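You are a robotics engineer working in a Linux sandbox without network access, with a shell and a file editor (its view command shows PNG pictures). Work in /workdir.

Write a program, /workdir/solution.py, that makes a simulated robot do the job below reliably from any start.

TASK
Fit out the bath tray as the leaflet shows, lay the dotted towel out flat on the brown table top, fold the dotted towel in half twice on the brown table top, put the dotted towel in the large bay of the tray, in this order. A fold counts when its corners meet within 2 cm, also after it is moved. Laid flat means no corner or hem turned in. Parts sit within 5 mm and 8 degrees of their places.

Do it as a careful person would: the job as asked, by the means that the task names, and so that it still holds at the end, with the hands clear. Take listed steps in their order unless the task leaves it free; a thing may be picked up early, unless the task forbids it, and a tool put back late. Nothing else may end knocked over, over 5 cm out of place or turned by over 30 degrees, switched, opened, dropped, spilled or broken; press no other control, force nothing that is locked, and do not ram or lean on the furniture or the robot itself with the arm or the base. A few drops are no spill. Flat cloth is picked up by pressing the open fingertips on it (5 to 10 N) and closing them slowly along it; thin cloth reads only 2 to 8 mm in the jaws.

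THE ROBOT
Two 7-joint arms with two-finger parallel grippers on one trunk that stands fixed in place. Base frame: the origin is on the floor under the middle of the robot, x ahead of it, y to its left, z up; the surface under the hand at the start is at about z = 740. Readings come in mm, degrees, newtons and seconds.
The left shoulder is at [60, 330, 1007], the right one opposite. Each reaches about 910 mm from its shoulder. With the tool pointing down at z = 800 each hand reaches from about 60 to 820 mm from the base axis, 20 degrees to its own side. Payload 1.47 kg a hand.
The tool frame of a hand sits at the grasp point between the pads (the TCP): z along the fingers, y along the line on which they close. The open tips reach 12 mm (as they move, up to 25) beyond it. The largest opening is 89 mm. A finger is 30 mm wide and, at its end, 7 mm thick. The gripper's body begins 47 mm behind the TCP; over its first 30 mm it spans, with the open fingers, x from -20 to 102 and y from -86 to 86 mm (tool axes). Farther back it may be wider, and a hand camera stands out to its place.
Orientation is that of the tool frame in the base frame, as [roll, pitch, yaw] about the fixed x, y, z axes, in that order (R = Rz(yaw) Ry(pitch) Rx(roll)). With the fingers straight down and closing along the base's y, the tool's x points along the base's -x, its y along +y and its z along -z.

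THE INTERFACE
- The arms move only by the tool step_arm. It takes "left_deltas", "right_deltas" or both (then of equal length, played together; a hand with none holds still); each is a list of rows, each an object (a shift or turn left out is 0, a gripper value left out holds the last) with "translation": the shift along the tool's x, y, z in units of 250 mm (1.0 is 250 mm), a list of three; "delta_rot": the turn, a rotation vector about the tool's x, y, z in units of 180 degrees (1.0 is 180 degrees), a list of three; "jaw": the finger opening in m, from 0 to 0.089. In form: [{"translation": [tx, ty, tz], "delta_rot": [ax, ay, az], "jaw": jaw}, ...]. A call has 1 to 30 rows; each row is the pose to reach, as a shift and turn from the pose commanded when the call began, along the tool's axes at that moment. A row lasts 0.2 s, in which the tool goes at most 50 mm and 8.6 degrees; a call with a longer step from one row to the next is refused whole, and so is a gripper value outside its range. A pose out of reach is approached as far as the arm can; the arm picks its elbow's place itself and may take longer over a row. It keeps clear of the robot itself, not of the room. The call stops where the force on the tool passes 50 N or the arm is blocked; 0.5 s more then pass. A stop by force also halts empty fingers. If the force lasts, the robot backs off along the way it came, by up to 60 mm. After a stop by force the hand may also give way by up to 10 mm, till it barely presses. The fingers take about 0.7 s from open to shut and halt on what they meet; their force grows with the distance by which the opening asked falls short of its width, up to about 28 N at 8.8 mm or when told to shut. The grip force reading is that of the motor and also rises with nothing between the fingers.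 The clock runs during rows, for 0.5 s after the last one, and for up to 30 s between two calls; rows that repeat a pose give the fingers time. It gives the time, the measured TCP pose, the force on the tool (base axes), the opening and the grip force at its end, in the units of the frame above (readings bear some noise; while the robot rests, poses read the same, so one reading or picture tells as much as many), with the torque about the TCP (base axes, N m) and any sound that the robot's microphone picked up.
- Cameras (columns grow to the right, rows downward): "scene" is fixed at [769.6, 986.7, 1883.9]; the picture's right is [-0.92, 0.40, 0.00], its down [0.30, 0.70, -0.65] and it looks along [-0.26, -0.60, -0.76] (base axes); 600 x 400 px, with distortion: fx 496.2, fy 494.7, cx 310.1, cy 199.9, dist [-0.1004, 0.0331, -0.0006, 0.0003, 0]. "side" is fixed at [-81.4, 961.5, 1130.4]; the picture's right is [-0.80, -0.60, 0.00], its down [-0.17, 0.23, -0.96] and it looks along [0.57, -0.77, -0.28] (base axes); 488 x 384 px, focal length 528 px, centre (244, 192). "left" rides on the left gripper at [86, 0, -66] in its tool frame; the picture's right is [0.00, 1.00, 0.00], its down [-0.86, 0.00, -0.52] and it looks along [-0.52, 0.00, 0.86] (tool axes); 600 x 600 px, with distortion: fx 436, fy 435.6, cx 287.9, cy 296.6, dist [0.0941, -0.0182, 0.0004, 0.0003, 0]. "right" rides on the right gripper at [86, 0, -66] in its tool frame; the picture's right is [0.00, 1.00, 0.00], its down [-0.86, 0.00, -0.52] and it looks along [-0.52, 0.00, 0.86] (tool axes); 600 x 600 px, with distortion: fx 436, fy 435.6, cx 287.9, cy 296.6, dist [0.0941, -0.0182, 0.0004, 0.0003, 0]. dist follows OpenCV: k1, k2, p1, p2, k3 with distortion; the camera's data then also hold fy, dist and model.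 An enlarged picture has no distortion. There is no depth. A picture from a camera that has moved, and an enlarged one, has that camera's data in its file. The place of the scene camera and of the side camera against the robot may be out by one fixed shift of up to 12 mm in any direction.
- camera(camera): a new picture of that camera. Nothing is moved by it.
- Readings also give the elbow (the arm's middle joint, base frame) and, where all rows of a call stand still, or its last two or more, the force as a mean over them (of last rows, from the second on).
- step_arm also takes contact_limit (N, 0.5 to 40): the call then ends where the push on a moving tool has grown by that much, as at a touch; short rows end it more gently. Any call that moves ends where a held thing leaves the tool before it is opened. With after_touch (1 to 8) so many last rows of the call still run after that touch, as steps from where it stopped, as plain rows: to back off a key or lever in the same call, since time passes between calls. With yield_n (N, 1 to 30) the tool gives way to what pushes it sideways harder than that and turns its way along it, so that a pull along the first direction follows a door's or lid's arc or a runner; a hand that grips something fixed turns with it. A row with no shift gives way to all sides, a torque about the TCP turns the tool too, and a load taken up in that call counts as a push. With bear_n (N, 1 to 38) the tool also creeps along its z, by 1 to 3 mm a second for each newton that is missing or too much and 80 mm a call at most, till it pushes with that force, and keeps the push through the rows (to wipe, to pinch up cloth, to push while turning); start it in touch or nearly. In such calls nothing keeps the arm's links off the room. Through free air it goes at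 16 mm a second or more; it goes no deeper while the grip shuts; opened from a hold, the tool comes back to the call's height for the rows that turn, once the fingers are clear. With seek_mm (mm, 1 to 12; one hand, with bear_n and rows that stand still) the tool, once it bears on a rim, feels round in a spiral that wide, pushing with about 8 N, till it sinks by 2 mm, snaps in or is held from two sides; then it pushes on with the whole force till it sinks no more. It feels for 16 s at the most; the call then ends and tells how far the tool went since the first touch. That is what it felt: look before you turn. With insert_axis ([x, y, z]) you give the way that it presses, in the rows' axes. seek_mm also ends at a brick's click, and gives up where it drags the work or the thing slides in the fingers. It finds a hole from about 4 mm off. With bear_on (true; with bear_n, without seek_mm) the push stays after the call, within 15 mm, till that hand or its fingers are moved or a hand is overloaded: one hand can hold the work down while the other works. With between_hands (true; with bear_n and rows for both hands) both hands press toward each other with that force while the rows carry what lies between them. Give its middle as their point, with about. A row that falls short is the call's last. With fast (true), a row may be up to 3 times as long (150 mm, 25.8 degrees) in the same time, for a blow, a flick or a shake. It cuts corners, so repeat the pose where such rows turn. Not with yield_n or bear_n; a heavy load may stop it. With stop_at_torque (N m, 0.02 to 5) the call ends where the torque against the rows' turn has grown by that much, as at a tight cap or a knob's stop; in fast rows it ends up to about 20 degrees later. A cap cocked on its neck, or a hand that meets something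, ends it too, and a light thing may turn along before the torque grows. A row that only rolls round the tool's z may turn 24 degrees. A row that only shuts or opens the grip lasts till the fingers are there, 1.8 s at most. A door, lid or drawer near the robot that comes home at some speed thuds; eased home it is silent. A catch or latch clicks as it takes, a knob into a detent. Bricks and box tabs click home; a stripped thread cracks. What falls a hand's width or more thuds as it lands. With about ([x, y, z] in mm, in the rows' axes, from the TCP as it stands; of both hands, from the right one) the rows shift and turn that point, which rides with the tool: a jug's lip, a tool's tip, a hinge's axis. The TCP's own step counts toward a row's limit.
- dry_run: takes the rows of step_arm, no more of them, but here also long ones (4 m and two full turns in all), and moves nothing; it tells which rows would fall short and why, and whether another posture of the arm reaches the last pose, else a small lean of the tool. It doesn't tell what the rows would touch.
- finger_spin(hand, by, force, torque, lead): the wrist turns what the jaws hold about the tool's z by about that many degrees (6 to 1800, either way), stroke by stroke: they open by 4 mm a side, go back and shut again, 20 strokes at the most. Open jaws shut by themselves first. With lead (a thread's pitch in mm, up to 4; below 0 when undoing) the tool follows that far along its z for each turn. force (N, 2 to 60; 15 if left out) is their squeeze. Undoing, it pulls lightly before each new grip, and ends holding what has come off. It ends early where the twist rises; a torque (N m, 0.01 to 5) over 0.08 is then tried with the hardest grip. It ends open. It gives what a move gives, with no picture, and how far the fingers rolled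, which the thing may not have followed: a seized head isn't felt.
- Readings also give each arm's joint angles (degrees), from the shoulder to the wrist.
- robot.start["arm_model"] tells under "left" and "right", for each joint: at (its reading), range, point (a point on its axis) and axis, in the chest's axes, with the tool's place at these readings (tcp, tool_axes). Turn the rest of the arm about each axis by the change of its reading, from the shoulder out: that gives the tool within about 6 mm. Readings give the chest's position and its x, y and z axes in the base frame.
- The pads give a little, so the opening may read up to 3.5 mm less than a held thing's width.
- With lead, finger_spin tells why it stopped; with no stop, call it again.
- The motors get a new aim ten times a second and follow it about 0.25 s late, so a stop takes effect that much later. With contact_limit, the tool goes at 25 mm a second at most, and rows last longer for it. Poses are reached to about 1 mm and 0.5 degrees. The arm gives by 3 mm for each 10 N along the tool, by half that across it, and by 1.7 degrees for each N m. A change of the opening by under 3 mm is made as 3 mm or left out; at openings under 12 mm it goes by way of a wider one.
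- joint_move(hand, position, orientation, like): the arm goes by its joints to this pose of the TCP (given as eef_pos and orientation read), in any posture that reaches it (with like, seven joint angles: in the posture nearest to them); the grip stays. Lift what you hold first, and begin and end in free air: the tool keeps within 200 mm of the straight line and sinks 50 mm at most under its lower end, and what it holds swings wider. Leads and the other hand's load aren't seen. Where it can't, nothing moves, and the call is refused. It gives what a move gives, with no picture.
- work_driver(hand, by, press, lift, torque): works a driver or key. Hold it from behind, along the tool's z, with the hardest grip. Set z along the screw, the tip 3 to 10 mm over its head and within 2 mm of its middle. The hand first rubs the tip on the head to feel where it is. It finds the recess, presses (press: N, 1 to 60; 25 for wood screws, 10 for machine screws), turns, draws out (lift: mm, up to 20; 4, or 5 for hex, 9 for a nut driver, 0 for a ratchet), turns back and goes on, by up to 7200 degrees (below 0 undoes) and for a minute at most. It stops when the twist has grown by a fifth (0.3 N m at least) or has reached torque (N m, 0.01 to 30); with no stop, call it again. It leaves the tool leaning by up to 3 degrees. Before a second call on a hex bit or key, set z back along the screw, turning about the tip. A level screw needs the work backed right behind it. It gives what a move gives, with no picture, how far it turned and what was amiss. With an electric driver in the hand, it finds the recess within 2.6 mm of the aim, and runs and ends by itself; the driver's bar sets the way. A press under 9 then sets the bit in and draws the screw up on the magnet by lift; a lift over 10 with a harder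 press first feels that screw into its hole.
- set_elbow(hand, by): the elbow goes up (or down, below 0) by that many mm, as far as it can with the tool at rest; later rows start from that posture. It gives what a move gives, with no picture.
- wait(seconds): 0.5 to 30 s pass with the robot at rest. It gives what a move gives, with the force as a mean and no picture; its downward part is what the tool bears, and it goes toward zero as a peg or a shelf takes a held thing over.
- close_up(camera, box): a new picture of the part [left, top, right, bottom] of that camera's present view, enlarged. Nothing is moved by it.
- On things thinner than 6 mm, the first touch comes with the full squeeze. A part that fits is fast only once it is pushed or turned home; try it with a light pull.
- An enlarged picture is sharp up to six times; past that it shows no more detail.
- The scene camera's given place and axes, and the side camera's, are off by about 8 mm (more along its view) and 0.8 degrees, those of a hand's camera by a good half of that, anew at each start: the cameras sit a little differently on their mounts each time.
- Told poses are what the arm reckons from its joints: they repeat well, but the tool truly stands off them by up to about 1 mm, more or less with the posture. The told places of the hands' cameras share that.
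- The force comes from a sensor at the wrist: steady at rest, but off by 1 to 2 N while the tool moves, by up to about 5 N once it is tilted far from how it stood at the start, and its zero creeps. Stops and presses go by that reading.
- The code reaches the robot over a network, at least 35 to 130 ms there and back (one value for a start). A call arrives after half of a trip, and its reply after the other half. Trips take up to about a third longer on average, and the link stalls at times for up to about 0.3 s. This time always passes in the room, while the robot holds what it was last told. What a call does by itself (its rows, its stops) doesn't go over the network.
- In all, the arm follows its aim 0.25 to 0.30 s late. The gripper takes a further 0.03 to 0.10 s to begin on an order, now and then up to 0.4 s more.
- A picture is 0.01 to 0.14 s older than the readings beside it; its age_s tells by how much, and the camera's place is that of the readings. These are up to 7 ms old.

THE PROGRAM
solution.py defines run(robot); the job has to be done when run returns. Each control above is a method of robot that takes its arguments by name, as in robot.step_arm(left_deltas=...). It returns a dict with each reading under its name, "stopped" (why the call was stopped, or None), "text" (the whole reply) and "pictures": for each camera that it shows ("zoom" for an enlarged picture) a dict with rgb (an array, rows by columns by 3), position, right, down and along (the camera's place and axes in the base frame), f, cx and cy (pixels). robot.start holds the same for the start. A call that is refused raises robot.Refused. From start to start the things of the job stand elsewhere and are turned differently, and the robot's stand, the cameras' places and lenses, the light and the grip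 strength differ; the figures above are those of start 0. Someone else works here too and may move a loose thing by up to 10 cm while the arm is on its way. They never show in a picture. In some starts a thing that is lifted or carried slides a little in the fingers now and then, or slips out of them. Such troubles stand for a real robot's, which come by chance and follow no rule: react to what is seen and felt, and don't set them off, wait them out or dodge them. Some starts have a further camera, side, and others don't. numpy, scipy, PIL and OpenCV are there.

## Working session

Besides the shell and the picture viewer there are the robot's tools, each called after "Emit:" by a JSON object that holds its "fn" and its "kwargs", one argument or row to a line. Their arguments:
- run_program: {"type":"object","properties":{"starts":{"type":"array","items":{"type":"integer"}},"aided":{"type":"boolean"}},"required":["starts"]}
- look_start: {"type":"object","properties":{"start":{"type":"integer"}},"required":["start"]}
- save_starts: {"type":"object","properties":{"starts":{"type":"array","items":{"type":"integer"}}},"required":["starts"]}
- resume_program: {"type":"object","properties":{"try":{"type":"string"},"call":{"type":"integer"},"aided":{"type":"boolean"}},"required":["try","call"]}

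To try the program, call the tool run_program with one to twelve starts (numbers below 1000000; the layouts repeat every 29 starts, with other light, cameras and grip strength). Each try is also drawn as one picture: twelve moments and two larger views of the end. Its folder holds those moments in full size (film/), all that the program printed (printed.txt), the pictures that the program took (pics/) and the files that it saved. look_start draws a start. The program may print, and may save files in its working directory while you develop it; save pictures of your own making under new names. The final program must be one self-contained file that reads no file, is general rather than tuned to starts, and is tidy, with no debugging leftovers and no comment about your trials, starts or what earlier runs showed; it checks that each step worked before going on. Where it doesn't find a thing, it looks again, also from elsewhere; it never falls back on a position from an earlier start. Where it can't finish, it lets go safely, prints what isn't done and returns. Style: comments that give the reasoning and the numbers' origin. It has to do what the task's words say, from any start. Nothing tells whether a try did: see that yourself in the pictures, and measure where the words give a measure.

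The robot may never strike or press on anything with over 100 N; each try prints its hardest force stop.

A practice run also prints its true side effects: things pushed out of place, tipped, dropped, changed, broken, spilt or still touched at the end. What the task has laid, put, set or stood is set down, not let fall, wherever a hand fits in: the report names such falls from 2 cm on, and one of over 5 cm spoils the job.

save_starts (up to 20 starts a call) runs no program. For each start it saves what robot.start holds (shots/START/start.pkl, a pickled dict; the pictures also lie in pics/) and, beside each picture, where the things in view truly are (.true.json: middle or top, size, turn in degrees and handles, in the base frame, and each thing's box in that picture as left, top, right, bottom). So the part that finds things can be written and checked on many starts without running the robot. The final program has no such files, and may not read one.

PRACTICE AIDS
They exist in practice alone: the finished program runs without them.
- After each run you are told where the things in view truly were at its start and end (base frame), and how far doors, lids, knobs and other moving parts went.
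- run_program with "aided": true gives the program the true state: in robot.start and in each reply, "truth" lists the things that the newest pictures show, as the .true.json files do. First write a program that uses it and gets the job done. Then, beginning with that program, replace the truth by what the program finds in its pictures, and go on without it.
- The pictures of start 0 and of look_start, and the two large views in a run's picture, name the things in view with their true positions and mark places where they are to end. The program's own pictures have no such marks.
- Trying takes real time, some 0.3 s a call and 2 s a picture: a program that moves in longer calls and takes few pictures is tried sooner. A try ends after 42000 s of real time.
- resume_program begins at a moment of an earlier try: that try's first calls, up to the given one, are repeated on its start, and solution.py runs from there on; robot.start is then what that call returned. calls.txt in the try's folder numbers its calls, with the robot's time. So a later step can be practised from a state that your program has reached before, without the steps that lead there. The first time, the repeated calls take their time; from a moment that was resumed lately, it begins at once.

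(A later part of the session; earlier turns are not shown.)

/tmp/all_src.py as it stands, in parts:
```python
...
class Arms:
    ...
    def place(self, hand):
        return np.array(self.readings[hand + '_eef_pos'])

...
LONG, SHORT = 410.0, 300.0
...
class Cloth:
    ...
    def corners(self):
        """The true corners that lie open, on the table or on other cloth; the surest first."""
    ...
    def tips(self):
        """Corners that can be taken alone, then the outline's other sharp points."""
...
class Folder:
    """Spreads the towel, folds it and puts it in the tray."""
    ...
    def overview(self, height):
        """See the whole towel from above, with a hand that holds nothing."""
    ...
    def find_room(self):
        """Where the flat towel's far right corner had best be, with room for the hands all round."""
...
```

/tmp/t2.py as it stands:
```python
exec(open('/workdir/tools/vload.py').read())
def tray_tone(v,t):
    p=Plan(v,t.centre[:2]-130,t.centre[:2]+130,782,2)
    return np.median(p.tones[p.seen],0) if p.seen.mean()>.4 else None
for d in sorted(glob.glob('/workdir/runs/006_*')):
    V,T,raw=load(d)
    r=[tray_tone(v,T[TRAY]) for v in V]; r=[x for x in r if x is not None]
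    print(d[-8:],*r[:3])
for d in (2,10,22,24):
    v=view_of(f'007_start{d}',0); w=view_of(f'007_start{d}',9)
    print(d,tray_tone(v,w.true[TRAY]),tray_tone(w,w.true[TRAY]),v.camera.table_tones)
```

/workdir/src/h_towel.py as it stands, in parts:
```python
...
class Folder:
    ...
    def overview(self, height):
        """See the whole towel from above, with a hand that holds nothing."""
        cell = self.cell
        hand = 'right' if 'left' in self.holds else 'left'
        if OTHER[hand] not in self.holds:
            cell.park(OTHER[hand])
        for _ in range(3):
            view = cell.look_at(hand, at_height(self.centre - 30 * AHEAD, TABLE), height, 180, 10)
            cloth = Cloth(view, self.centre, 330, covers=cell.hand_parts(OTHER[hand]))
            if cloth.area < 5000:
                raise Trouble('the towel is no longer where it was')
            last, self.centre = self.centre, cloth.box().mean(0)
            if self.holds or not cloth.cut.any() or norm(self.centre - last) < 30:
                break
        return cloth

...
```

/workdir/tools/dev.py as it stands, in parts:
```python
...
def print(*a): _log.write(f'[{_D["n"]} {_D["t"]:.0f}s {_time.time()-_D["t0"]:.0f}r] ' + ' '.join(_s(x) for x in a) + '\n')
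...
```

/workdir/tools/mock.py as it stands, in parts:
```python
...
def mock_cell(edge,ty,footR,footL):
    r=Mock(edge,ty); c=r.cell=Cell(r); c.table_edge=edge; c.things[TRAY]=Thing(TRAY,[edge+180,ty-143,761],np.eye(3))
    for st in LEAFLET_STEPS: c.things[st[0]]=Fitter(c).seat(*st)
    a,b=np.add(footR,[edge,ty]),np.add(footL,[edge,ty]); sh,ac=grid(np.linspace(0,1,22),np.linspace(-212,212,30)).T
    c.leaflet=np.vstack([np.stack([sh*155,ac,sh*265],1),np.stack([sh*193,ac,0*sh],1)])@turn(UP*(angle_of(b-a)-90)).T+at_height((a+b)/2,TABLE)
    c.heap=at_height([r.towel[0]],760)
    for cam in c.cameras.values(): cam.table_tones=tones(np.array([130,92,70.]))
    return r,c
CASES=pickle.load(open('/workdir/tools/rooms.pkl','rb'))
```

```bash
cd /workdir; cat src/g_cloth.py src/z_run.py; cat tools/mock.py tools/mocktest.py; cat tools/build.sh
```

```text
# ---------------------------------------------------------------------------------------------
# Reading the towel
#
# Its dots stand in 30 rows parallel to the short hems, 13.7 apart both ways, every other row set
# off by half. Places on the cloth are (along the long hem, along the short hem) from a corner.
# A fold cuts through dots and a hem never does, which tells a corner from a mere point.
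# ---------------------------------------------------------------------------------------------

LONG, SHORT = 410.0, 300.0
HALF_PITCH = 6.83


class CornerPattern:
    """The dots round a corner; the row along its short hem is a full one or an offset one."""

    def __init__(self, offset):
        steps = grid(range(-3, 10, 2), range(10))
        steps = steps[((steps[:, 0] // 2 + steps[:, 1] + offset) % 2 == 1) & (steps.sum(1) < 11)]
        dots = HALF_PITCH * steps[np.argsort(steps.max(1) + steps.sum(1) / 2)]
        self.dots = dots[dots.min(1) > 0]
        self.left_out = dots[(dots[:, 0] > 0) & (dots[:, 1] == 0)][:2]  # the hem would cut them
        self.beyond = dots[(dots[:, 0] < 0) & (dots[:, 1] > 0)][:5]

    def carry(self, found, places):
        """Where places on the cloth lie, going by the nearest of the dots found so far."""
        known = np.c_[self.dots[:found.shape[1]], np.ones(found.shape[1])]
        shares = []
        for place in places:
            weights = np.exp(-norm(known[:, :2] - place) / 9)
            shares.append([*place, 1] @ np.linalg.pinv(known * weights[:, None]) * weights)
        return np.array(shares) @ found

    def hems(self, found):
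        """What a millimetre along either hem comes to on the table."""
        known = self.dots[:found.shape[1]]
        return np.linalg.pinv(known - known.mean(0)) @ found


class Tip:
    """A place to take the towel by. A true corner has `hems`: its long and its short one's way."""

    def __init__(self, place, inward, hems=None, score=1.0, free=1.0):
        self.place, self.inward, self.hems = place, unit(inward), hems
        self.score = score      # how surely it is a corner
        self.free = free        # the share of bare table round it

    def bite(self, depth):
        return self.place + depth * self.inward


class Cloth:
    """The towel as one view shows it."""

    def __init__(self, view, centre, radius, z=TABLE + 3, covers=()):
        self.plan = plan = Plan(view, centre[:2] - radius, centre[:2] + radius, z, 0.6, covers)
        dots = dots_of(plan).astype(np.uint8)
        self.dots = plan.low + cv2.connectedComponentsWithStats(dots)[3][1:] * plan.step
        near = plan.seen & (cv2.distanceTransform(1 - dots, cv2.DIST_L2, 3) * plan.step < 13)
        red, blue = np.moveaxis(plan.tones[..., :2] + plan.tones[..., 2:], -1, 0)
        brightest = cv2.dilate(blur(blue, 1), disc(6 / plan.step))
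        self.white = near & (blue > np.maximum(brightest - 0.5, 0.3))
        self.mask = self.white | near & (blur(blue - red, 1) > 0.45)
        solid = cv2.morphologyEx(self.mask.astype(np.uint8), cv2.MORPH_CLOSE, disc(3))
        contours, _ = cv2.findContours(cv2.morphologyEx(solid, cv2.MORPH_OPEN, disc(3)),
                                       cv2.RETR_EXTERNAL, cv2.CHAIN_APPROX_NONE)
        contour = max(contours, key=cv2.contourArea, default=np.zeros((1, 1, 2), np.int32))
        self.area = cv2.contourArea(contour) * plan.step ** 2
        self.outline = plan.low + contour[:, 0] * plan.step
        inner_sight = cv2.erode(plan.seen.astype(np.uint8), disc(5), borderValue=0)
        self.cut = self.share(inner_sight, self.outline[None])[0] < 0.5

    def share(self, mask, points):
        return sample(mask.astype(np.float32), (points - self.plan.low) / self.plan.step)

    def match(self, pattern):
        """Try every three neighbouring dots as the first three of a corner.

        The pattern has to go on from them inward, and to end at both hems with a white margin.
        """
        tree = cKDTree(self.dots)
        near = tree.query(self.dots, 7)[1]
        found = np.vstack([self.dots[near[:, [0, *pair]]]
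                           for pair in itertools.permutations(range(1, 7), 2)])
        fit, weights = 0, 1 / pattern.dots[3:].sum(1)
        for place, weight in zip(pattern.dots[3:], weights / weights.sum()):
            guess = pattern.carry(found, [place])
            miss, index = tree.query(guess)
            found = np.hstack([found, np.where(miss[..., None] < 4.5, self.dots[index], guess)])
            fit = fit + weight * np.clip(1.4 - miss[:, 0] / 4, 0, 1)

        def beside_hems(mask, inset, line):
            return np.minimum(*[self.share(mask, pattern.carry(found, places)).mean(1)
                                for places in (grid([inset], line), grid(line, [inset]))])

        margin = beside_hems(self.white, 2.0, np.arange(3, 46, 2))
        free = beside_hems(self.plan.seen & ~self.mask, -5, np.arange(0, 30, 2))
        left_out = self.share(self.white, pattern.carry(found, pattern.left_out + [0, 2])).mean(1)
        goes_on = (tree.query(pattern.carry(found, pattern.beyond))[0] < 3).mean(1)
        hems = pattern.hems(found[:, :7])
        most, least = np.linalg.svd(hems, compute_uv=False).T
        regular = np.clip(2 * least - 0.6, 0, 1) * np.clip(4.6 - 3 * most, 0, 1)
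        scores = fit * regular * margin * (0.5 + 0.5 * left_out) * np.minimum(1.2 - goes_on, 1)
        places = pattern.carry(found, [(0, 0)])[:, 0]
        return [Tip(places[k], hems[k].sum(0), unit(hems[k]), scores[k], free[k])
                for k in np.flatnonzero(scores > 0.62)]

    def corners(self):
        """The true corners that lie open, on the table or on other cloth; the surest first."""
        corners = []
        if len(self.dots) > 12:
            matches = self.match(CornerPattern(0)) + self.match(CornerPattern(1))
            for corner in sorted(matches, key=lambda corner: -corner.score - corner.free):
                if all(norm(corner.place - other.place) > 20 for other in corners):
                    corners.append(corner)
        return corners

    def tips(self):
        """Corners that can be taken alone, then the outline's other sharp points."""
        tips = [corner for corner in self.corners() if corner.free > 0.8]
        arms = unit([np.roll(self.outline, way * 42, 0) - self.outline for way in (1, -1)])
        inward = unit(arms.sum(0))
        convex = self.share(self.mask, (self.outline + 8 * inward)[None])[0] > 0.5
        whole = ~(self.cut | np.roll(self.cut, 20) | np.roll(self.cut, -20))
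        sharpness = np.where(convex & whole, (arms[0] * arms[1]).sum(1), -1)
        for k in np.argsort(-sharpness)[:np.sum(sharpness > -0.75)]:
            if all(norm(self.outline[k] - other.place) > 30 for other in tips):
                tips.append(Tip(self.outline[k], inward[k], score=0.2 + 0.2 * sharpness[k]))
        return tips

    def box(self):
        """The corners of the least rectangle round it: near right, near left, far right, far left."""
        points = cv2.boxPoints(cv2.minAreaRect(self.outline.astype(np.float32))).astype(float)
        return np.array([max(points, key=lambda point: point @ way) for way in grid((-1, 1), (-1, 1))])


def run(robot):
    cell = Cell(robot)
    try:
        cell.survey()
        Fitter(cell).fit_out()
    except Trouble as trouble:
        print(f'Not done: {trouble}.')
"""kinematic stand-in for the robot: catches coding errors and infeasible plans before a long run"""
exec(open('/workdir/tools/vload.py').read())
class Mock:
    class Refused(Exception): pass
    def __init__(s, edge, ty):
        s.p={'left':np.array([460,270,1031,180,0,0.]),'right':np.array([460,-270,1031,-180,0,0.])}; s.w={h:88.7 for h in SIDE}; s.t=0; s.n=0
        s.towel=(np.array([edge+175,ty+260]),3,(300.6,410)); s.spans=[]; s.log=[]
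        s.start=s.reply(); s.start['pictures']={}
    def reply(s,stopped=None):
        r={'stopped':stopped,'time_s':s.t,'text':''}
        for h,p in s.p.items():
            r.update({h+'_eef_pos':p[:3].tolist(),h+'_orientation':Rotation.from_matrix(tool_axes(p)).as_euler('xyz',degrees=True).tolist(),h+'_gripper_width':s.w[h],h+'_contact_force':[0,0,3],h+'_finger_force':0,h+'_joint angles':[0]*6+[wrist_roll(h,p)]})
        return r
    def step_arm(s,contact_limit=None,**k):
        base={h:s.p[h].copy() for h in SIDE if h+'_deltas' in k}; s.t+=.6; s.n+=1
        for i in range(len(k[next(iter(base))+'_deltas'])):
            s.t+=.2
            for h,b in base.items():
                row=k[h+'_deltas'][i]; A=tool_axes(b)
                q=pose_from(b[:3]+A@np.array(row.get('translation',[0,0,0]))*250,A@turn(np.array(row.get('delta_rot',[0,0,0]))*180),s.p[h][3])
                ang=np.degrees(Rotation.from_matrix(tool_axes(q)@tool_axes(s.p[h]).T).magnitude())
                if norm((q-s.p[h])[:3])>50*(1+2*k.get('fast',0)) or ang>8.6*(1+2*k.get('fast',0)): raise s.Refused(f'row {i} too long')
                if not 0<spare_reach(h,q)<520 or abs(wrist_roll(h,q))>172: s.log.append(f'call {s.n} {h} {q.round()} spare {spare_reach(h,q):.0f} roll {wrist_roll(h,q):.0f}')
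                s.p[h]=q
                if 'jaw' in row: s.w[h]=max(row['jaw']*1000,2.5)
            g=clearance(s.p['left'],s.w['left'],np.vstack(hand_parts(s.p['right'],s.w['right'])))
            if g<8: s.log.append(f'call {s.n} hands {g:.0f}')
            for h in base:
                g=clearance(s.p[h],s.w[h],s.cell.obstacles())
                if g<2: s.log.append(f'call {s.n} {h} {s.p[h].round()} gap {g:.0f}')
            if contact_limit and len(base)==2 and s.spans and norm((s.p['left']-s.p['right'])[:3])>s.spans[0]: s.spans.pop(0); return s.reply('touch')
            if contact_limit and any(s.p[h][2]-tip_length(s.w[h])<TABLE+2 for h in base): return s.reply('touch')
        return s.reply()
    def wait(s,seconds): return s.reply()
    def camera(s,camera):
        p=s.p[camera]; A=tool_axes(p); pic=dict(position=p[:3]+A@LENS,right=A@[0,1,0],down=A@[-.857,0,-.515],along=A@[-.515,0,.857],f=436,cx=300,cy=300)
        x,y=np.meshgrid(*[(np.arange(1200)+.5-600)/872]*2); d=x[...,None]*pic['right']+y[...,None]*pic['down']+pic['along']
        P=(pic['position']+d*((743-pic['position'][2])/np.minimum(d[...,2:],-.01)))[...,:2]-s.towel[0]
        v=P@toward(s.towel[1])+s.towel[2][0]/2; u=P@toward(s.towel[1]+90)+s.towel[2][1]/2
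        inside=(u>0)&(v>0)&(v<s.towel[2][0])&(u<s.towel[2][1]); odd=u//13.666%2
        dot=(np.hypot(u%13.666-6.83,(v+6.83*odd)%13.666-6.83)<3.3)&(v>3.5)&(v<s.towel[2][0]-3.5)
        im=np.where(inside[...,None],np.where(dot[...,None],[30,45,95],[235,230,215]),[130,92,70]).astype(np.uint8)
        pic['rgb']=cv2.GaussianBlur(cv2.resize(im,(600,600),interpolation=cv2.INTER_AREA),(0,0),.6)
        r=s.reply(); r['pictures']={camera:pic}; return r
def mock_cell(edge,ty,footR,footL):
    r=Mock(edge,ty); c=r.cell=Cell(r); c.table_edge=edge; c.things[TRAY]=Thing(TRAY,[edge+180,ty-143,761],np.eye(3))
    for st in LEAFLET_STEPS: c.things[st[0]]=Fitter(c).seat(*st)
    a,b=np.add(footR,[edge,ty]),np.add(footL,[edge,ty]); sh,ac=grid(np.linspace(0,1,22),np.linspace(-212,212,30)).T
    c.leaflet=np.vstack([np.stack([sh*155,ac,sh*265],1),np.stack([sh*193,ac,0*sh],1)])@turn(UP*(angle_of(b-a)-90)).T+at_height((a+b)/2,TABLE)
    c.heap=at_height([r.towel[0]],760)
    for cam in c.cameras.values(): cam.table_tones=tones(np.array([130,92,70.]))
    return r,c
CASES=pickle.load(open('/workdir/tools/rooms.pkl','rb'))
exec(open('/workdir/tools/mock.py').read())
import traceback
for k,case in CASES.items():
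    if len(sys.argv)>1 and str(k) not in sys.argv[1:]: continue
    r,c=mock_cell(*case); f=Folder(c); t0=time.time(); f.corner=f.find_room(); print('##',k,case[:2],f.corner,f.corner-case[:2]-[300,0],'cpu %.1f'%(time.time()-t0),end=' ')
    r.towel=(f.corner+[-150,205],0.5,r.towel[2]); f.centre=r.towel[0]
    try:
        r.spans=[500,370,370]
        for k in range(3):
            f.holds={}; f.shunned=[]
            f.take(*f.choose(f.overview(500))); sp=f.stretch(); r.spans=[370]; f.lay(260 if k==1 else sp)
            for h in list(f.holds): f.overview(500); f.let_go({h:AHEAD})
        for fl,fr in ((1,-1),(-1,1)):
            for sp,dr in ((360,275),(250,385)): f.plan_lay(sp,dr,{'left':fl,'right':fr})
        f.fold_first(f.flat_corners(f.overview(500))); print('fold to',(f.centre-r.towel[0])[0].round(),end=' '); r.towel=(f.centre,0.5,(150,410))
        f.fold_second(f.overview(440)); r.towel=(f.centre,0.5,(150,205))
        f.stow(f.overview(340))
    except Exception: print(traceback.format_exc(limit=-3)[-420:])
    seen={}; [seen.setdefault(l.split()[1],l) for l in r.log if not('gap' in l and ' -90.' in l)]; print(' sim',round(r.t),'cpu',round(time.time()-t0)); [print('   ',l) for l in list(seen.values())[:4]]
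#!/bin/sh
# build.sh final | build.sh dev [experiment.py ...]
cd /workdir; mode=$1; shift
if [ "$mode" = final ]; then cat src/[a-z]_*.py > solution.py; else cat src/[a-z]_*.py "$@" tools/dev.py > solution.py; fi
python3 -m py_compile solution.py && wc -l solution.py
```

```bash
cd /workdir; cat src/c_vision.py src/d_scene.py | head -230; cat tools/dev.py tools/vload.py tools/cview.py exp/quick.py exp/t2.py
```

```text
# ---------------------------------------------------------------------------------------------
# Pictures
# ---------------------------------------------------------------------------------------------

LENS = np.array([86.0, 0.0, -66.0])     # the hand camera's place in the tool's axes


def tones(rgb):
    """log(red / green), log(blue / green) and log(green); the 8 tames the grain in the dark."""
    red, green, blue = np.moveaxis(np.log(np.maximum(rgb, 0) + 8), -1, 0)
    return np.stack([red - green, blue - green, green], -1)


def blur(image, sigma):
    return cv2.GaussianBlur(image.astype(np.float32), (0, 0), sigma)


def disc(radius):
    width = 2 * int(round(radius)) + 1
    return cv2.getStructuringElement(cv2.MORPH_ELLIPSE, (width, width))


def fill_hull(mask, pixels, value):
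    hull = cv2.convexHull(np.clip(np.round(pixels), -5000, 5000).astype(np.int32))
    cv2.fillConvexPoly(mask, hull, value)


def sample(image, pixels):
    """The image's values at these (column, row) places, which must have three dimensions."""
    pixels = pixels.astype(np.float32)
    return cv2.remap(image, pixels[..., 0], pixels[..., 1], cv2.INTER_LINEAR)


class Camera:
    """What is learnt about one hand's camera as the job goes on."""

    def __init__(self):
        self.mount = np.zeros(6)    # shift and turn from its told place, in its own axes
        self.table_tones = None


class View:
    """One hand-camera picture, with the hand's own fingers masked out."""

    def __init__(self, picture, camera, place, axes, opening):
        self.picture, self.camera = picture, camera
        self.rgb = picture['rgb'].astype(np.float32)
        self.told_axes = np.array([picture['right'], picture['down'], picture['along']]).T
        self.open_sight = np.zeros(self.rgb.shape[:2], np.uint8)
        self.open_sight[3:-25, 3:-3] = 255      # the palm may show in the lowest rows
        tip = tip_length(opening)
        finger = np.vstack([grid((-18, 18), (-2, 11), [tip + 3]),
                            grid((-20, 20), (-2, 42), [tip - 62])]) + [0, opening / 2, 0]
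        for side in (-1, 1):
            fill_hull(self.open_sight, self.project(place + finger * [1, side, 1] @ axes.T), 0)

    @property
    def eye(self):
        return self.picture['position'] + self.told_axes @ self.camera.mount[:3]

    def project(self, points):
        """Array indices (column, row) of points, by OpenCV's lens model."""
        lens = self.picture
        seen = (points - self.eye) @ (self.told_axes @ turn(self.camera.mount[3:]))
        x, y = np.moveaxis(seen[..., :2] / np.maximum(seen[..., 2:], 1), -1, 0)
        k1, k2, p1, p2 = lens.get('dist', [0] * 5)[:4]
        r2 = np.minimum(x * x + y * y, 2)   # farther out the polynomial would fold back
        gain = 1 + k1 * r2 + k2 * r2 * r2 + 2 * (p1 * y + p2 * x)
        return np.stack([lens['f'] * (x * gain + p2 * r2) + lens['cx'],
                         lens.get('fy', lens['f']) * (y * gain + p1 * r2) + lens['cy']], -1) - 0.5

    def sight(self, covers=()):
        """The part of the picture that neither the fingers nor these point clouds hide."""
        mask = self.open_sight.copy()
        for points in covers:
            fill_hull(mask, self.project(points), 0)
        return cv2.erode(mask, disc(3))

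    def pixel_size(self, point):
        return norm(point - self.eye) / self.picture['f']


class Plan:
    """A view redrawn from straight above, true to scale at height z; columns run along x."""

    def __init__(self, view, low, high, z, step, covers=()):
        self.view, self.low, self.z, self.step = view, np.array(low[:2], float), z, step
        x, y = np.meshgrid(np.arange(low[0], high[0], step), np.arange(low[1], high[1], step))
        self.xy = np.stack([x, y], -1)
        pixels = view.project(at_height(self.xy, z))
        coarser = step / view.pixel_size(at_height(view.eye, z))
        self.rgb = sample(blur(view.rgb, 0.35 * coarser) if coarser > 1.5 else view.rgb, pixels)
        self.seen = sample(view.sight(covers), pixels) == 255
        self.tones = tones(self.rgb) - view.camera.table_tones

    def likeness(self, tint):
        """From 0 to 1; the purer a tint, the more it varies with shade and gloss."""
        spread = 0.05 + 0.3 * norm(tint[:2])
        hue = np.exp(-0.5 * (norm(self.tones[..., :2] - tint[:2]) / spread) ** 2)
        return hue * np.clip((self.tones[..., 2] - tint[2]) / 0.2, 0, 1) * self.seen

    def edge_field(self):
        """Cosine and sine of twice each edge's normal, fading out below 3 % of contrast a cell.

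        Faint edges count nearly as much as stark ones: the stand is as brown as the table.
        """
        logs = blur(np.log(self.rgb + 8), 0.7)
        dy, dx = np.gradient(logs, axis=(0, 1))
        xx, yy, xy = (dx * dx).mean(-1), (dy * dy).mean(-1), (dx * dy).mean(-1)
        weight = self.seen / (xx + yy + 0.03 ** 2)
        return blur(np.stack([(xx - yy) * weight, 2 * xy * weight], -1), 0.7)

    def cast(self, points):
        """Where points at other heights appear on this plan, as (column, row)."""
        eye = self.view.eye
        shadows = eye + (points - eye) * ((self.z - eye[2]) / (points[..., 2:] - eye[2]))
        return (shadows[..., :2] - self.low) / self.step


# ---------------------------------------------------------------------------------------------
# Finding and measuring rigid things
# ---------------------------------------------------------------------------------------------

def visible_edges(view, thing, top_only=False):
    edges = thing.shape.edges_from(thing.local(view.eye))
    heights = thing.world(edges[:, :3])[:, 2]
    lowest = heights.max() - 8 if top_only else thing.skin[:, 2].min() + thing.sunk - 0.1
    return edges[heights > lowest]


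def search(view, guess, radius, swing, step=None, covers=()):
    """The best match of edges and tint within `radius` (in x and y) and `swing` of the guess.

    Only the top face keeps its look over a long way, so a wide search uses nothing else.
    """
    wide = np.max(radius) > 60
    shape = guess.shape
    step = step or max(view.pixel_size(guess.centre), 0.7)
    span = norm(guess.skin[:, :2] - guess.centre[:2]).max()
    z = guess.skin[:, 2].max() if wide else guess.centre[2]
    slant = norm((guess.centre - view.eye)[:2]) / (view.eye[2] - guess.skin[:, 2].max())
    half = int((span + 8 + (0 if wide else min(slant + 0.3, 2) * shape.size[2] * 0.6)) / step)
    margin = np.add(radius, (half + 0.5) * step)
    plan = Plan(view, guess.centre[:2] - margin, guess.centre[:2] + margin, z, step, covers)
    tinted = (plan.likeness(shape.tint) - 0.4) * plan.seen if shape.tint else 0 * plan.seen
    field = np.dstack([plan.edge_field(), tinted]).astype(np.float32)
    corner = (guess.centre[:2] - plan.low) / step - half
    # Turns so fine that the thing's ends are never more than about a cell and a half out.
    turns = np.linspace(-swing, swing, 2 * int(np.ceil(np.radians(swing) * span / step / 3)) + 1)
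    best = guess.moved(0)
    for spin in turns:
        trial = guess.moved(0, UP * spin)
        edges = visible_edges(view, trial, wide)
        cells = plan.cast(trial.world(edges[:, :3])) - corner
        runs = plan.cast(trial.world(edges[:, :3] + edges[:, 3:])) - corner - cells
        stamp = np.zeros((2 * half + 1, 2 * half + 1, 3), np.float32)
        columns, rows = np.clip(np.round(cells).astype(int), 0, 2 * half).T
        np.add.at(stamp, (rows, columns), at_height(-toward(2 * angle_of(runs.T)), 0) / len(rows))
        body = np.zeros(stamp.shape[:2], np.uint8)
        fill_hull(body, cells, 1)
        stamp[..., 2] = body / max(body.sum(), 1)
        _, score, _, spot = cv2.minMaxLoc(cv2.matchTemplate(field, stamp, cv2.TM_CCORR))
        if score > best.score:
            best = trial.moved(at_height((spot - corner) * step, 0))
            best.score = score
    return best


class Sighting:
    """Where a thing's edges really lie in a view, each sought within `reach` mm of its place."""

    def __init__(self, view, thing, reach, covers=()):
        self.view, self.thing = view, thing
        # Feet are blurred by their shadow, so a sharp top face is measured alone.
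        edges = visible_edges(view, thing, thing.shape in (STAND, DISH) and thing.axes[2, 2] > 0.99)
        points = thing.world(edges[:, :3])
        pixels = view.project(points)
        runs = unit(view.project(thing.world(edges[:, :3] + edges[:, 3:])) - pixels)
        normals = runs[:, ::-1] * [1, -1]
        span = max(reach / view.pixel_size(thing.centre), 2.0)
        steps = np.arange(-span - 1.5, span + 1.6, 0.5)
        probes = pixels[:, None] + steps[:, None] * normals[:, None]
        profile = np.mean([sample(view.rgb, probes + k * runs[:, None]) for k in range(-3, 4)], 0)
        contrast = (profile[:, 4:] - profile[:, :-4]) / (profile.mean(1, keepdims=True) + 8)
        contrast, steps = norm(contrast) / np.sqrt(3), steps[2:-2]
        peak = (contrast * np.exp(-0.5 * (steps / span) ** 2))[:, 1:-1].argmax(1) + 1
        before, top, after = (contrast[np.arange(len(peak)), peak + k] for k in (-1, 0, 1))
        fine = (after - before) / np.maximum(2 * top - before - after, 1e-6) / 4
        in_sight = sample(view.sight(covers), pixels[None])[0] == 255
        good = in_sight & (top > 0.04) & (abs(fine) < 0.7)
        self.share_in_sight = in_sight.mean()
        self.points, self.normals = edges[good, :3], normals[good]
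        self.pixels = (pixels + (steps[peak] + fine)[:, None] * normals)[good]

    def misses(self, thing):
        """How many pixels each edge would be off if the thing stood so."""
        return ((self.view.project(thing.world(self.points)) - self.pixels) * self.normals).sum(1)


RESTING = (30, 30, 1e-3, 1e-3, 1e-3, 10)    # how far x, y, z and the three turns may be out


def adjust(sightings, things, freedom=RESTING, camera=None):
    """Fit the things, and a camera's mount if given, to all sightings at once."""
    mount_spread = np.array([4, 4, 4, 0.4, 0.4, 0.4])       # from the robot's description

    def placed(values):
        changes = values[6:].reshape(-1, 6) * freedom
        return {thing.shape: thing.moved(change[:3], change[3:])
                for thing, change in zip(things, changes)}

    def errors(values):
        if camera:
            camera.mount = values[:6] * mount_spread
        trial = placed(values)
        misses = np.concatenate([each.misses(trial[each.thing.shape]) for each in sightings])
        # An edge more than a pixel off is most likely another edge, and counts ever less.
        return np.concatenate([np.sign(misses) * np.sqrt(np.log1p((misses / 0.7) ** 2)), values])

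    start = np.zeros(6 + 6 * len(things))
    if camera:
        start[:6] = camera.mount / mount_spread
    values = least_squares(errors, start, x_scale='jac', max_nfev=20).x
    errors(values)
    return list(placed(values).values())


def measure(view, thing, covers, freedom, least):

# ---- development logging (never part of the final file)
import os as _os, sys as _sys, time as _time, pickle as _pickle, traceback as _tb
START = int(_os.getcwd().split('start')[-1].split('_')[0]) if 'start' in _os.getcwd() else 0
_log = open('log.txt', 'w', buffering=1); _D = dict(n=0, truth=None, t0=_time.time(), t=0, views=0, cell=None)
np.set_printoptions(precision=1, suppress=True, linewidth=250)
_NAMES = {'bottle stand': STAND, 'blue soap dish': DISH, 'yuzu soap': SOAP, 'small body wash bottle': GREEN, 'small conditioner bottle': PLAIN, 'small shampoo bottle': ORANGE, 'cypress bath tray': TRAY}
def _s(a):
    if isinstance(a, Thing): return f'<{a.shape.name} {_s(a.centre)} y{a.yaw:.1f} t{np.degrees(np.arccos(np.clip(a.axes[2,2],-1,1))):.1f} s{a.score:.2f}>'
    if isinstance(a, (Solid, Bottle)): return a.name
    if isinstance(a, Tip): return f'<{"pt" if a.hems is None else "C" + "-+"[int(np.linalg.det(a.hems) > 0)]} {a.place[0]:.0f},{a.place[1]:.0f} a{angle_of(a.inward):.0f} s{a.score:.2f} f{a.free:.1f}>'
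    if isinstance(a, Pinch): return f'{a.hand}:[{_s(a.tip)},{a.facing:.0f}] {a.bite:.0f}'
    if isinstance(a, View): return f'view{a.number}'
    if isinstance(a, np.ndarray): return f'array{a.shape}' if a.size > 24 else _s(a.tolist())
    if isinstance(a, (list, tuple)): return '[' + ','.join(_s(x) for x in a) + ']'
    if isinstance(a, dict): return '{' + ','.join(f'{_s(k)}:{_s(v)}' for k, v in a.items()) + '}'
    if isinstance(a, (float, np.floating)): return f'{a:.1f}'
    return str(a)[:300] if not isinstance(a, str) else a
def print(*a): _log.write(f'[{_D["n"]} {_D["t"]:.0f}s {_time.time()-_D["t0"]:.0f}r] ' + ' '.join(_s(x) for x in a) + '\n')
def true(name):
    for t in _D['truth'] or ():
        if t['name'] == name or _NAMES.get(t['name']) is name: return t
def _tr(shape):
    t = true(shape)
    return f"true{_s(t['centre'])} y{t['yaw']+90} t{t['tilt']}" if t else ''
def _wrap(owner, name, after=None, quiet=False):
    f = getattr(owner, name)
    def g(self, *a, **k):
        if not quiet: print('>', name, *a, *([k] if k else []))
        r = f(self, *a, **k)
        if after: after(self, r, *a, **k)
        return r
    setattr(owner, name, g)
def _called(self, r, control, **k):
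    _D['n'] += 1; _D['t'] = r.get('time_s', _D['t']); _D['cell'] = self
    if r.get('truth'): _D['truth'] = r['truth']
    if control != 'camera':
        hs = [h for h in SIDE if h + '_deltas' in k or k.get('hand') == h]
        print('  .', control[:5], *[f"{h[0]}{len(k.get(h+'_deltas',[]))} {_s(self.pose(h))} F{_s(self.force(h))} w{self.opening(h)} g{self.readings[h+'_finger_force']:.0f} q{[round(v) for v in self.readings[h+'_joint angles']]}".replace(', ', ',') for h in hs])
        for h in getattr(self, 'loads', ()):
            t = true(self.loads[h].shape)
            if t: print('  . load off', (np.array(t['centre']) - self.load_at(h, self.pose(h)).centre) @ self.axes(h), 'tilt', t['tilt'])
    if r.get('stopped'): print('  . stopped:', r['stopped'][:90])
    if 'seek_mm' in k: print('  seek:', r['text'][-260:].replace(chr(10), ' '))
def _looked(self, v, hand):
    v.number = _D['views']; _D['views'] += 1
    _os.makedirs('views', exist_ok=True)
    pic = dict(v.picture); pic['rgb'] = cv2.imencode('.png', pic['rgb'])[1]
    _pickle.dump(dict(pic=pic, hand=hand, pos=self.place(hand), rot=self.axes(hand), w=self.opening(hand), mount=v.camera.mount, tones=v.camera.table_tones, truth=_D['truth'], n=_D['n'],
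                      things={k.name: (t.centre, t.axes) for k, t in self.things.items()}, loads={h: (t.shape.name, t.centre, t.axes) for h, t in self.loads.items()}), open(f'views/{v.number}.pkl', 'wb'))
    print('  look', hand, v)
def save_state(cell):
    _pickle.dump(dict(cams={h: (c.mount, c.table_tones) for h, c in cell.cameras.items()}, things={k.name: (t.centre, t.axes) for k, t in cell.things.items()}, leaflet=cell.leaflet, heap=cell.heap, edge=cell.table_edge), open('state.pkl', 'wb'))
def load_state(cell, f):
    s = _pickle.load(open(f, 'rb')); by = {k.name: k for k in _NAMES.values()}
    for h, (m, t) in s['cams'].items(): cell.cameras[h].mount, cell.cameras[h].table_tones = m, t
    cell.things = {by[n]: Thing(by[n], *v) for n, v in s['things'].items()}; cell.leaflet, cell.heap, cell.table_edge = s['leaflet'], s['heap'], s['edge']
_wrap(Arms, 'call', _called, True); _wrap(Cell, 'look', _looked, True)
_wrap(Cell, 'recheck', lambda s, r, v, k: print('  recheck', r, s.things[k], _tr(k)), True)
_wrap(Cell, 'spot', lambda s, r, v, k, rests: print('  spot', k, s.things.get(k), _tr(k)), True)
_wrap(Cell, 'survey', lambda s, r: (save_state(s), print('surveyed', {h: c.mount for h, c in s.cameras.items()}, 'edge', s.table_edge, 'leaflet', s.leaflet[[0, 29], :2], *[f'\n      {_s(t)} {_tr(k)}' for k, t in s.things.items()])))
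for _n in ('pick', 'set_down', 'insert', 'find', 'recover'): _wrap(Fitter, _n)
_wrap(Fitter, 'lower', lambda s, r, *a: print('  lowered to', r), True)
_wrap(Fitter, 'fit_out', lambda s, r: (save_state(s.cell), print('FITTED')), True)
_wrap(Fitter, 'is_seated', lambda s, r, step: print('SEATED' if r else 'NOT SEATED', s.seat(*step), _tr(step[0])), True)
_confirm = confirm
def confirm(view, guess, radius, covers=(), freedom=RESTING, least=0.6):
    t = _confirm(view, guess, radius, covers, freedom, least)
    if freedom is not RESTING or least < 0.2: print('  confirm', view, t, 'shift', t.centre - guess.centre, _tr(t.shape))
    return t
def _tw():
    t = true('dotted towel'); return f"{_s(np.array(t['own_corners']).astype(int))} open {t['lies_open']} top {t.get('top_z')} " + str({k: v for k, v in t.items() if k not in ('name', 'centre', 'corners', 'own_corners', 'lies_open', 'top_z', 'box')} or '') if t else ''
_wrap(Folder, 'overview', lambda s, r, *a: print('TOP', ('spread', 'fold1', 'fold2')[s.folds], r.plan.view, f'area {r.area / LONG / SHORT:.3f}', _tw(), 'tips', r.tips()[:4], 'box', r.box().astype(int)), True)
_wrap(Folder, 'close_on', lambda s, r, ps: print('PINCHED', {p.hand: s.cell.opening(p.hand) for p in ps}))
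_wrap(Folder, 'stretch', lambda s, r: print('STRETCHED', r, {h: s.cell.opening(h) for h in s.holds}), True)
_wrap(Folder, 'find_room', lambda s, r: (save_state(s.cell), print('ROOM', r, r - [s.cell.table_edge + SHORT, s.cell.things[TRAY].centre[1] + 143])), True)
for _n in ('take', 'let_go', 'recover', 'fold_first'): _wrap(Folder, _n)
#HOOKS
_run = run
def run(robot):
    _D['truth'] = robot.start.get('truth')
    try: _run(robot)
    except Exception: print(_tb.format_exc()); _sys.stdout.write('EXC\n')
    print('END')
import pickle,glob,time,sys,os
src=''.join(open(f).read() for f in sorted(glob.glob('/workdir/src/[a-y]_*.py')))
open('/tmp/all_src.py','w').write(src)
exec(compile(src,'/tmp/all_src.py','exec'))
from PIL import Image
NAMES={'bottle stand':STAND,'blue soap dish':DISH,'yuzu soap':SOAP,'small body wash bottle':GREEN,'small conditioner bottle':PLAIN,'small shampoo bottle':ORANGE,'cypress bath tray':TRAY}
def true_things(truth):
    return {NAMES[t['name']]:Thing(NAMES[t['name']],t['centre'],turn(UP*(t['yaw']+90))) for t in truth if t['name'] in NAMES}
def load(d):
    S=[s for s in pickle.load(open(d+'/shots.pkl','rb')) if any(s['pic'].get('dist',[0]))]
    cams={h:Camera() for h in SIDE}; V=[]; T={}; raw={}
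    for s in S:
        v=View(s['pic'],cams[s['hand']],s['pos'],s['rot'],s['w']); v.tag=s['tag']; V.append(v)
        if v.camera.table_tones is None: v.camera.table_tones=np.median(tones(v.rgb[:360]).reshape(-1,3),0)
        T.update(true_things(s['truth'])); raw.update({t['name']:t for t in s['truth']})
    return V,T,raw
def draw(view,things,scale=1):
    im=cv2.resize(view.rgb.astype(np.uint8),None,fx=scale,fy=scale,interpolation=cv2.INTER_CUBIC)
    cs,_=cv2.findContours(view.open_sight,cv2.RETR_LIST,cv2.CHAIN_APPROX_NONE)
    cv2.drawContours(im,[c*scale for c in cs],-1,(255,0,255),1)
    for t in things:
        for p in view.project(t.world(visible_edges(view,t)[:,:3])):
            cv2.circle(im,tuple(int(round(k)) for k in (p+.5)*scale-.5),1,(255,0,0),-1)
    return im
def tile(ims,cols,f,w=None):
    if w: ims=[cv2.resize(i,(w,w*i.shape[0]//i.shape[1]),interpolation=cv2.INTER_AREA) for i in ims]
    H=max(i.shape[0] for i in ims); W=max(i.shape[1] for i in ims)
    ims=[np.pad(i,((0,H-i.shape[0]),(0,W-i.shape[1]),(0,0))) for i in ims]
    while len(ims)%cols: ims.append(ims[0]*0)
    Image.fromarray(np.vstack([np.hstack(ims[k:k+cols]) for k in range(0,len(ims),cols)])).save(f)
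BY={k.name:k for k in NAMES.values()}
def view_of(d,n,cams=None):
    s=pickle.load(open(f'/workdir/runs/{d}/views/{n}.pkl','rb'))
    pic=dict(s['pic']); pic['rgb']=cv2.imdecode(pic['rgb'],1)
    if cams is None: c=Camera(); c.mount=s['mount']
    else: c=cams[s['hand']]
    c.table_tones=s['tones']
    v=View(pic,c,s['pos'],s['rot'],s['w']); v.s=s; v.number=n
    v.things={BY[k]:Thing(BY[k],*t) for k,t in s['things'].items()}
    v.true=true_things(s['truth'] or []); v.raw={t['name']:t for t in s['truth'] or []}
    v.loads={h:Thing(BY[t[0]],s['pos']+s['rot']@t[1],s['rot']@t[2]) for h,t in s['loads'].items() if h==s['hand']}
    return v
np.set_printoptions(precision=2,suppress=True,linewidth=200)
exec(open('/workdir/tools/vload.py').read())
import re
def cloth_im(v,c=None,R=230,w=380,label='',z=743,show=True):
    t=v.raw.get('dotted towel')
    if c is None:
        p=Plan(v,v.eye[:2]-450,v.eye[:2]+450,743,1.5); m=dotted_ground(p); c=np.median(p.xy[m],0) if m.any() else v.eye[:2]
    C=Cloth(v,np.array(c,float),R,z); p=C.plan; cs=[k for k in C.tips() if k.hems is not None]
    im=np.clip(p.rgb,0,255).astype(np.uint8)
    ct,_=cv2.findContours(C.mask.astype(np.uint8),cv2.RETR_EXTERNAL,cv2.CHAIN_APPROX_NONE); cv2.drawContours(im,ct,-1,(0,200,0),1)
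    im=cv2.resize(np.ascontiguousarray(im.transpose(1,0,2)[::-1,::-1]),(w,w),interpolation=cv2.INTER_AREA)
    px=lambda q:tuple(int(round(k)) for k in (w-(np.array(q[:2])-p.low)[::-1]*w/(2*R)))
    tc=[p.cast(np.array(q,float))*p.step+p.low for q in (t['own_corners'] if t else [])]
    for k,q in enumerate(tc): cv2.circle(im,px(q),2,(255,0,255),-1); cv2.putText(im,str(k),px(q+[4,-4]),0,.4,(255,255,0))
    for k in cs+[k for k in C.tips() if k.hems is None]:
        if k.hems is None: cv2.line(im,px(k.place),px(k.bite(20)),(0,255,0),1); continue
        cv2.line(im,px(k.place),px(k.place+40*k.hems[0]),(255,0,0),2); cv2.line(im,px(k.place),px(k.place+25*k.hems[1]),(0,160,255),2)
        cv2.putText(im,f'{k.score*100:.0f}/{k.free*100:.0f}',px(k.bite(-20)+[0,30]),0,.35,(0,255,255))
        d=[norm(k.place-q) for q in tc]
        if show: print(label,k.place.round(),'score %.2f free %.2f'%(k.score,k.free),('c%d off %.0f'%(np.argmin(d),min(d))) if d else '')
    cv2.putText(im,label,(2,11),0,.4,(0,255,0)); return im


# ---- experiment helpers (aided)
def fast(cell, hand, way, opening=None):
    way = np.vstack([cell.pose(hand), way]); path = []
    for a, b in zip(way, way[1:]):
        n = int(max(norm((b - a)[:3]) / 110, (abs(b[3] - a[3]) + norm((b - a)[4:])) / 20)) + 1
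        path += list(np.linspace(a, b, n + 1)[1:]) + [b]
    return cell.play({hand: path}, [opening] * len(path), fast=True)
def quick_setup(cell):
    cell.move({hand: lifted_to(cell.pose(hand), 1100) for hand in SIDE}, opening=OPEN)
    T = {}
    for hand in sorted(SIDE, key=lambda hand: SIDE[hand] * cell.place(hand)[1]):
        eye, lean = LOOKOUTS[hand][0]
        pose = camera_pose(hand, eye, 180, (lean, 0))
        cell.call('joint_move', hand=hand, position=pose[:3].tolist(), orientation=Rotation.from_matrix(tool_axes(pose)).as_euler('xyz', degrees=True).tolist(), like=[0, -20, 0, 90, 0, 70, 0])
    views = []
    for hand in SIDE:
        views.append(cell.look(hand)); T.update({t['name']: t for t in _D['truth']})
    for hand in SIDE:
        views.append(cell.look_from(hand, *LOOKOUTS[hand][-1])); T.update({t['name']: t for t in _D['truth']})
    cell.things[TRAY] = Thing(TRAY, T['cypress bath tray']['centre'], np.eye(3))
    cell.table_edge = edge = cell.things[TRAY].centre[0] - 180; ty = cell.things[TRAY].centre[1] + 143
    cell.find_leaflet(views); cell.note_heap(views)
    for shape, base, place, depth in LEAFLET_STEPS: cell.things[shape] = Fitter(cell).seat(shape, base, place, depth)
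    cell.park('right')
    for t in sorted((t for n, t in T.items() if n in _NAMES and 'tray' not in n), key=lambda t: -t['size'][2]):
        c = np.array(t['centre'])
        if c[0] > edge + 400 or c[1] > min(ty + 620, 470) or norm(c[:2] - (60, 330)) > 712: continue
        p = min((in_range('left', [*c[:2], t['foot_top_z'][1] + (3 if t['size'][2] < 80 else -20), t['yaw'] + k, 0, 0]) for k in (90, 270)), key=lambda p: abs(wrist_roll('left', p)))
        fast(cell, 'left', [lifted_to(p, 940), shifted(p, (55 if t['size'][2] > 80 else 32) * UP)], t['size'][0] + 24); cell.glide({'left': p}, step=12, contact_limit=10); cell.grip(0, 'left')
        spots = [s for s in grid(np.arange(edge + 60, edge + 400, 10), np.arange(ty + 750, ty + 540, -10)) if 260 < norm(s - (60, 330)) < 690]
        others = np.array([o['centre'][:2] for o in T.values() if o is not t and o['name'] in _NAMES]); big = np.array([o['size'][1] / 2 for o in T.values() if o is not t and o['name'] in _NAMES])
        s = max(spots, key=lambda s: min((norm(others - s) - big).min() - t['size'][1] / 2, 45) + 0.15 * s[1]); t['centre'] = [*s, c[2]]
        q = np.array([*s, p[2] + 3, p[3] + angle_of(s - (60, 330)) - angle_of(c[:2] - (60, 330)), 0, 0])
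        fast(cell, 'left', [lifted_to(p, 930), lifted_to(q, 930), shifted(q, 25 * UP)]); cell.glide({'left': q}, step=12, contact_limit=10); cell.grip(t['size'][0] + 16, 'left'); fast(cell, 'left', [lifted_to(q, 930)])
    save_state(cell); print('CLEARED')
def _hung(self):
    for h in self.holds: self.cell.look(h)
    self.cell.call('camera', camera='side' if 'side' in self.cell.robot.start['pictures'] else 'scene')
Folder.hung = _hung
def run(robot):
    global CREASE_BITE, FOLD_BITE, END_BITE
    cell = Cell(robot); quick_setup(cell)
    FOLD_BITE = (36, 28)[START % 2]; END_BITE = (30, 40)[START // 2 % 2]; CREASE_BITE = (44, 60, 34)[START % 3]
    Folder(cell).run(); print('TOP stowed view%d' % (_D['views'] - 1), _tw())
```

```bash
cd /workdir; cat > /tmp/m1.py <<'E'
exec(open('/workdir/tools/mock.py').read())
exec(open('/workdir/tools/cview.py').read().split('if __name__')[0]) if 0 else None
for k in (0,3,10,16):
    case=CASES[k]
    r,c=mock_cell(*case); f=Folder(c); f.corner=f.find_room()
    r.towel=(f.corner+[-150,205],0.5,r.towel[2]); f.centre=r.towel[0]
    cl=f.overview(500)
    print(k,case,f.corner,round(cl.area/LONG/SHORT,3),cl.cut.mean(),len(cl.dots),[(t.place.round().tolist(),round(t.score,2),round(t.free,2)) for t in cl.corners()][:6],len(cl.tips()))
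    cv2.imwrite(f'/tmp/v/m{k}.png',np.hstack([cl.plan.rgb[...,::-1] if hasattr(cl.plan,'rgb') else np.zeros(cl.mask.shape+(3,)),np.dstack([cl.mask,cl.white,cl.plan.seen])*255]).astype(np.uint8))
E
python3 /tmp/m1.py
```

```text
0 (295.0, -107.0, (360.0, -164.0), (389.0, 255.0)) [621.  58.] 0.997 0.0670391061452514 644 [([623.0, 59.0], np.float64(1.0), np.float32(1.0)), ([620.0, 469.0], np.float64(1.0), np.float32(1.0)), ([315.0, 402.0], np.float64(0.71), np.float32(0.39)), ([315.0, 354.0], np.float64(0.71), np.float32(0.39)), ([316.0, 238.0], np.float64(0.71), np.float32(0.37)), ([316.0, 183.0], np.float64(0.69), np.float32(0.37))] 2
3 (345.0, -207.0, (417.0, -177.0), (351.0, 237.0)) [ 671. -142.] 0.997 0.0670391061452514 644 [([673.0, -141.0], np.float64(1.0), np.float32(1.0)), ([670.0, 269.0], np.float64(1.0), np.float32(1.0)), ([365.0, 202.0], np.float64(0.71), np.float32(0.39)), ([365.0, 154.0], np.float64(0.71), np.float32(0.39)), ([366.0, 38.0], np.float64(0.71), np.float32(0.37)), ([366.0, -17.0], np.float64(0.69), np.float32(0.37))] 2
10 (245.0, -257.0, (383.0, -88.0), (361.0, 332.0)) [ 571. -192.] 0.997 0.0670391061452514 644 [([573.0, -191.0], np.float64(1.0), np.float32(1.0)), ([570.0, 219.0], np.float64(1.0), np.float32(1.0)), ([265.0, 152.0], np.float64(0.71), np.float32(0.39)), ([265.0, 104.0], np.float64(0.71), np.float32(0.39)), ([266.0, -12.0], np.float64(0.71), np.float32(0.37)), ([266.0, -67.0], np.float64(0.69), np.float32(0.37))] 2
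16 (245.0, -157.0, (404.0, -156.0), (331.0, 257.0)) [587. 108.] 0.997 0.0670391061452514 644 [([589.0, 109.0], np.float64(1.0), np.float32(1.0)), ([586.0, 519.0], np.float64(1.0), np.float32(1.0)), ([281.0, 452.0], np.float64(0.71), np.float32(0.39)), ([281.0, 404.0], np.float64(0.71), np.float32(0.39)), ([282.0, 288.0], np.float64(0.71), np.float32(0.37)), ([282.0, 233.0], np.float64(0.69), np.float32(0.37))] 2
```

```bash
cd /workdir; python3 -c "
import cv2
im=cv2.imread('/tmp/v/m0.png'); cv2.imwrite('/tmp/v/m0s.png',cv2.resize(im,(1100,550),interpolation=cv2.INTER_AREA))"
```

```text
(no output)
```

View /tmp/v/m0s.png

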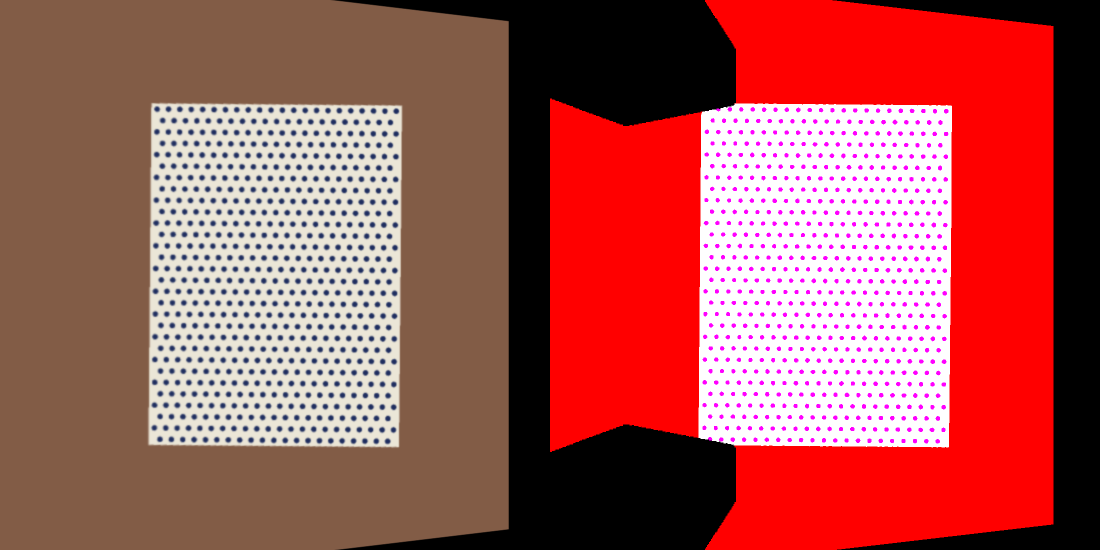

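```bash
cd /workdir; sed -i 's/at_height(self.centre - 30 \* AHEAD, TABLE)/at_height(self.centre - 0.19 * height * AHEAD, TABLE)/' src/h_towel.py; sed -i 's/traceback.format_exc(limit=-3)\[-420:\]/" | ".join(l.strip()[-70:] for l in traceback.format_exc().splitlines() if l.strip().startswith("File") or not l.startswith(" "))[-260:]/' tools/mocktest.py; timeout 550 python3 tools/mocktest.py 2>&1 | cut -c1-330
```

```text
## 0 (295.0, -107.0) [621.  58.] [ 26. 165.] cpu 0.9 fold to -75.0  sim 210 cpu 10
## 1 (345.0, -157.0) [671. -32.] [ 26. 125.] cpu 0.7 fold to -75.0  sim 209 cpu 9
## 2 (195.0, -107.0) [537. 118.] [ 42. 225.] cpu 0.7 fold to -75.0  sim 212 cpu 10
## 3 (345.0, -207.0) [ 671. -142.] [26. 65.] cpu 0.7 fold to 75.0  sim 222 cpu 10
## 4 (395.0, -257.0) [ 721. -132.] [ 26. 125.] cpu 0.8 fold to -75.0  sim 205 cpu 10
## 7 (395.0, -257.0) [ 729. -192.] [34. 65.] cpu 0.8 fold to -75.0  sim 206 cpu 10
## 9 (395.0, -157.0) [705. -72.] [10. 85.] cpu 1.0 fold to 75.0  sim 210 cpu 11
## 10 (245.0, -257.0) [ 571. -192.] [26. 65.] cpu 0.7 fold to 75.0  sim 222 cpu 11
## 14 (295.0, -207.0) [669. -82.] [ 74. 125.] cpu 0.7 fold to -75.0  sim 205 cpu 10
## 16 (245.0, -157.0) [587. 108.] [ 42. 265.] cpu 0.7 Traceback (most recent call last): | File "/workdir/tools/mocktest.py", line 15, in <module> | File "/tmp/all_src.py", line 1762, in fold_first | File "/tmp/all_src.py", line 1759, in plan_first_fold | Trouble: the hands cannot fold the towel where it lies
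 sim 128 cpu 8
## 17 (395.0, -207.0) [ 721. -122.] [26. 85.] cpu 0.9 fold to -75.0  sim 205 cpu 10
## 20 (345.0, -207.0) [ 695. -102.] [ 50. 105.] cpu 0.7 fold to -75.0  sim 205 cpu 10
## 21 (395.0, -307.0) [ 737. -202.] [ 42. 105.] cpu 0.8 fold to -75.0  sim 203 cpu 10
## 22 (395.0, -307.0) [ 713. -182.] [ 18. 125.] cpu 0.8 fold to -75.0  sim 203 cpu 10
## 23 (395.0, -257.0) [ 737. -192.] [42. 65.] cpu 0.9 fold to -75.0  sim 206 cpu 10
## 24 (395.0, -157.0) [721. -92.] [26. 65.] cpu 0.9 fold to -75.0  sim 209 cpu 10
## 26 (295.0, -207.0) [621.  58.] [ 26. 265.] cpu 0.7 fold to -75.0  sim 210 cpu 10
```

```bash
cd /workdir; tools/build.sh dev exp/quick.py exp/t2.py
```

```text
1962 solution.py
```

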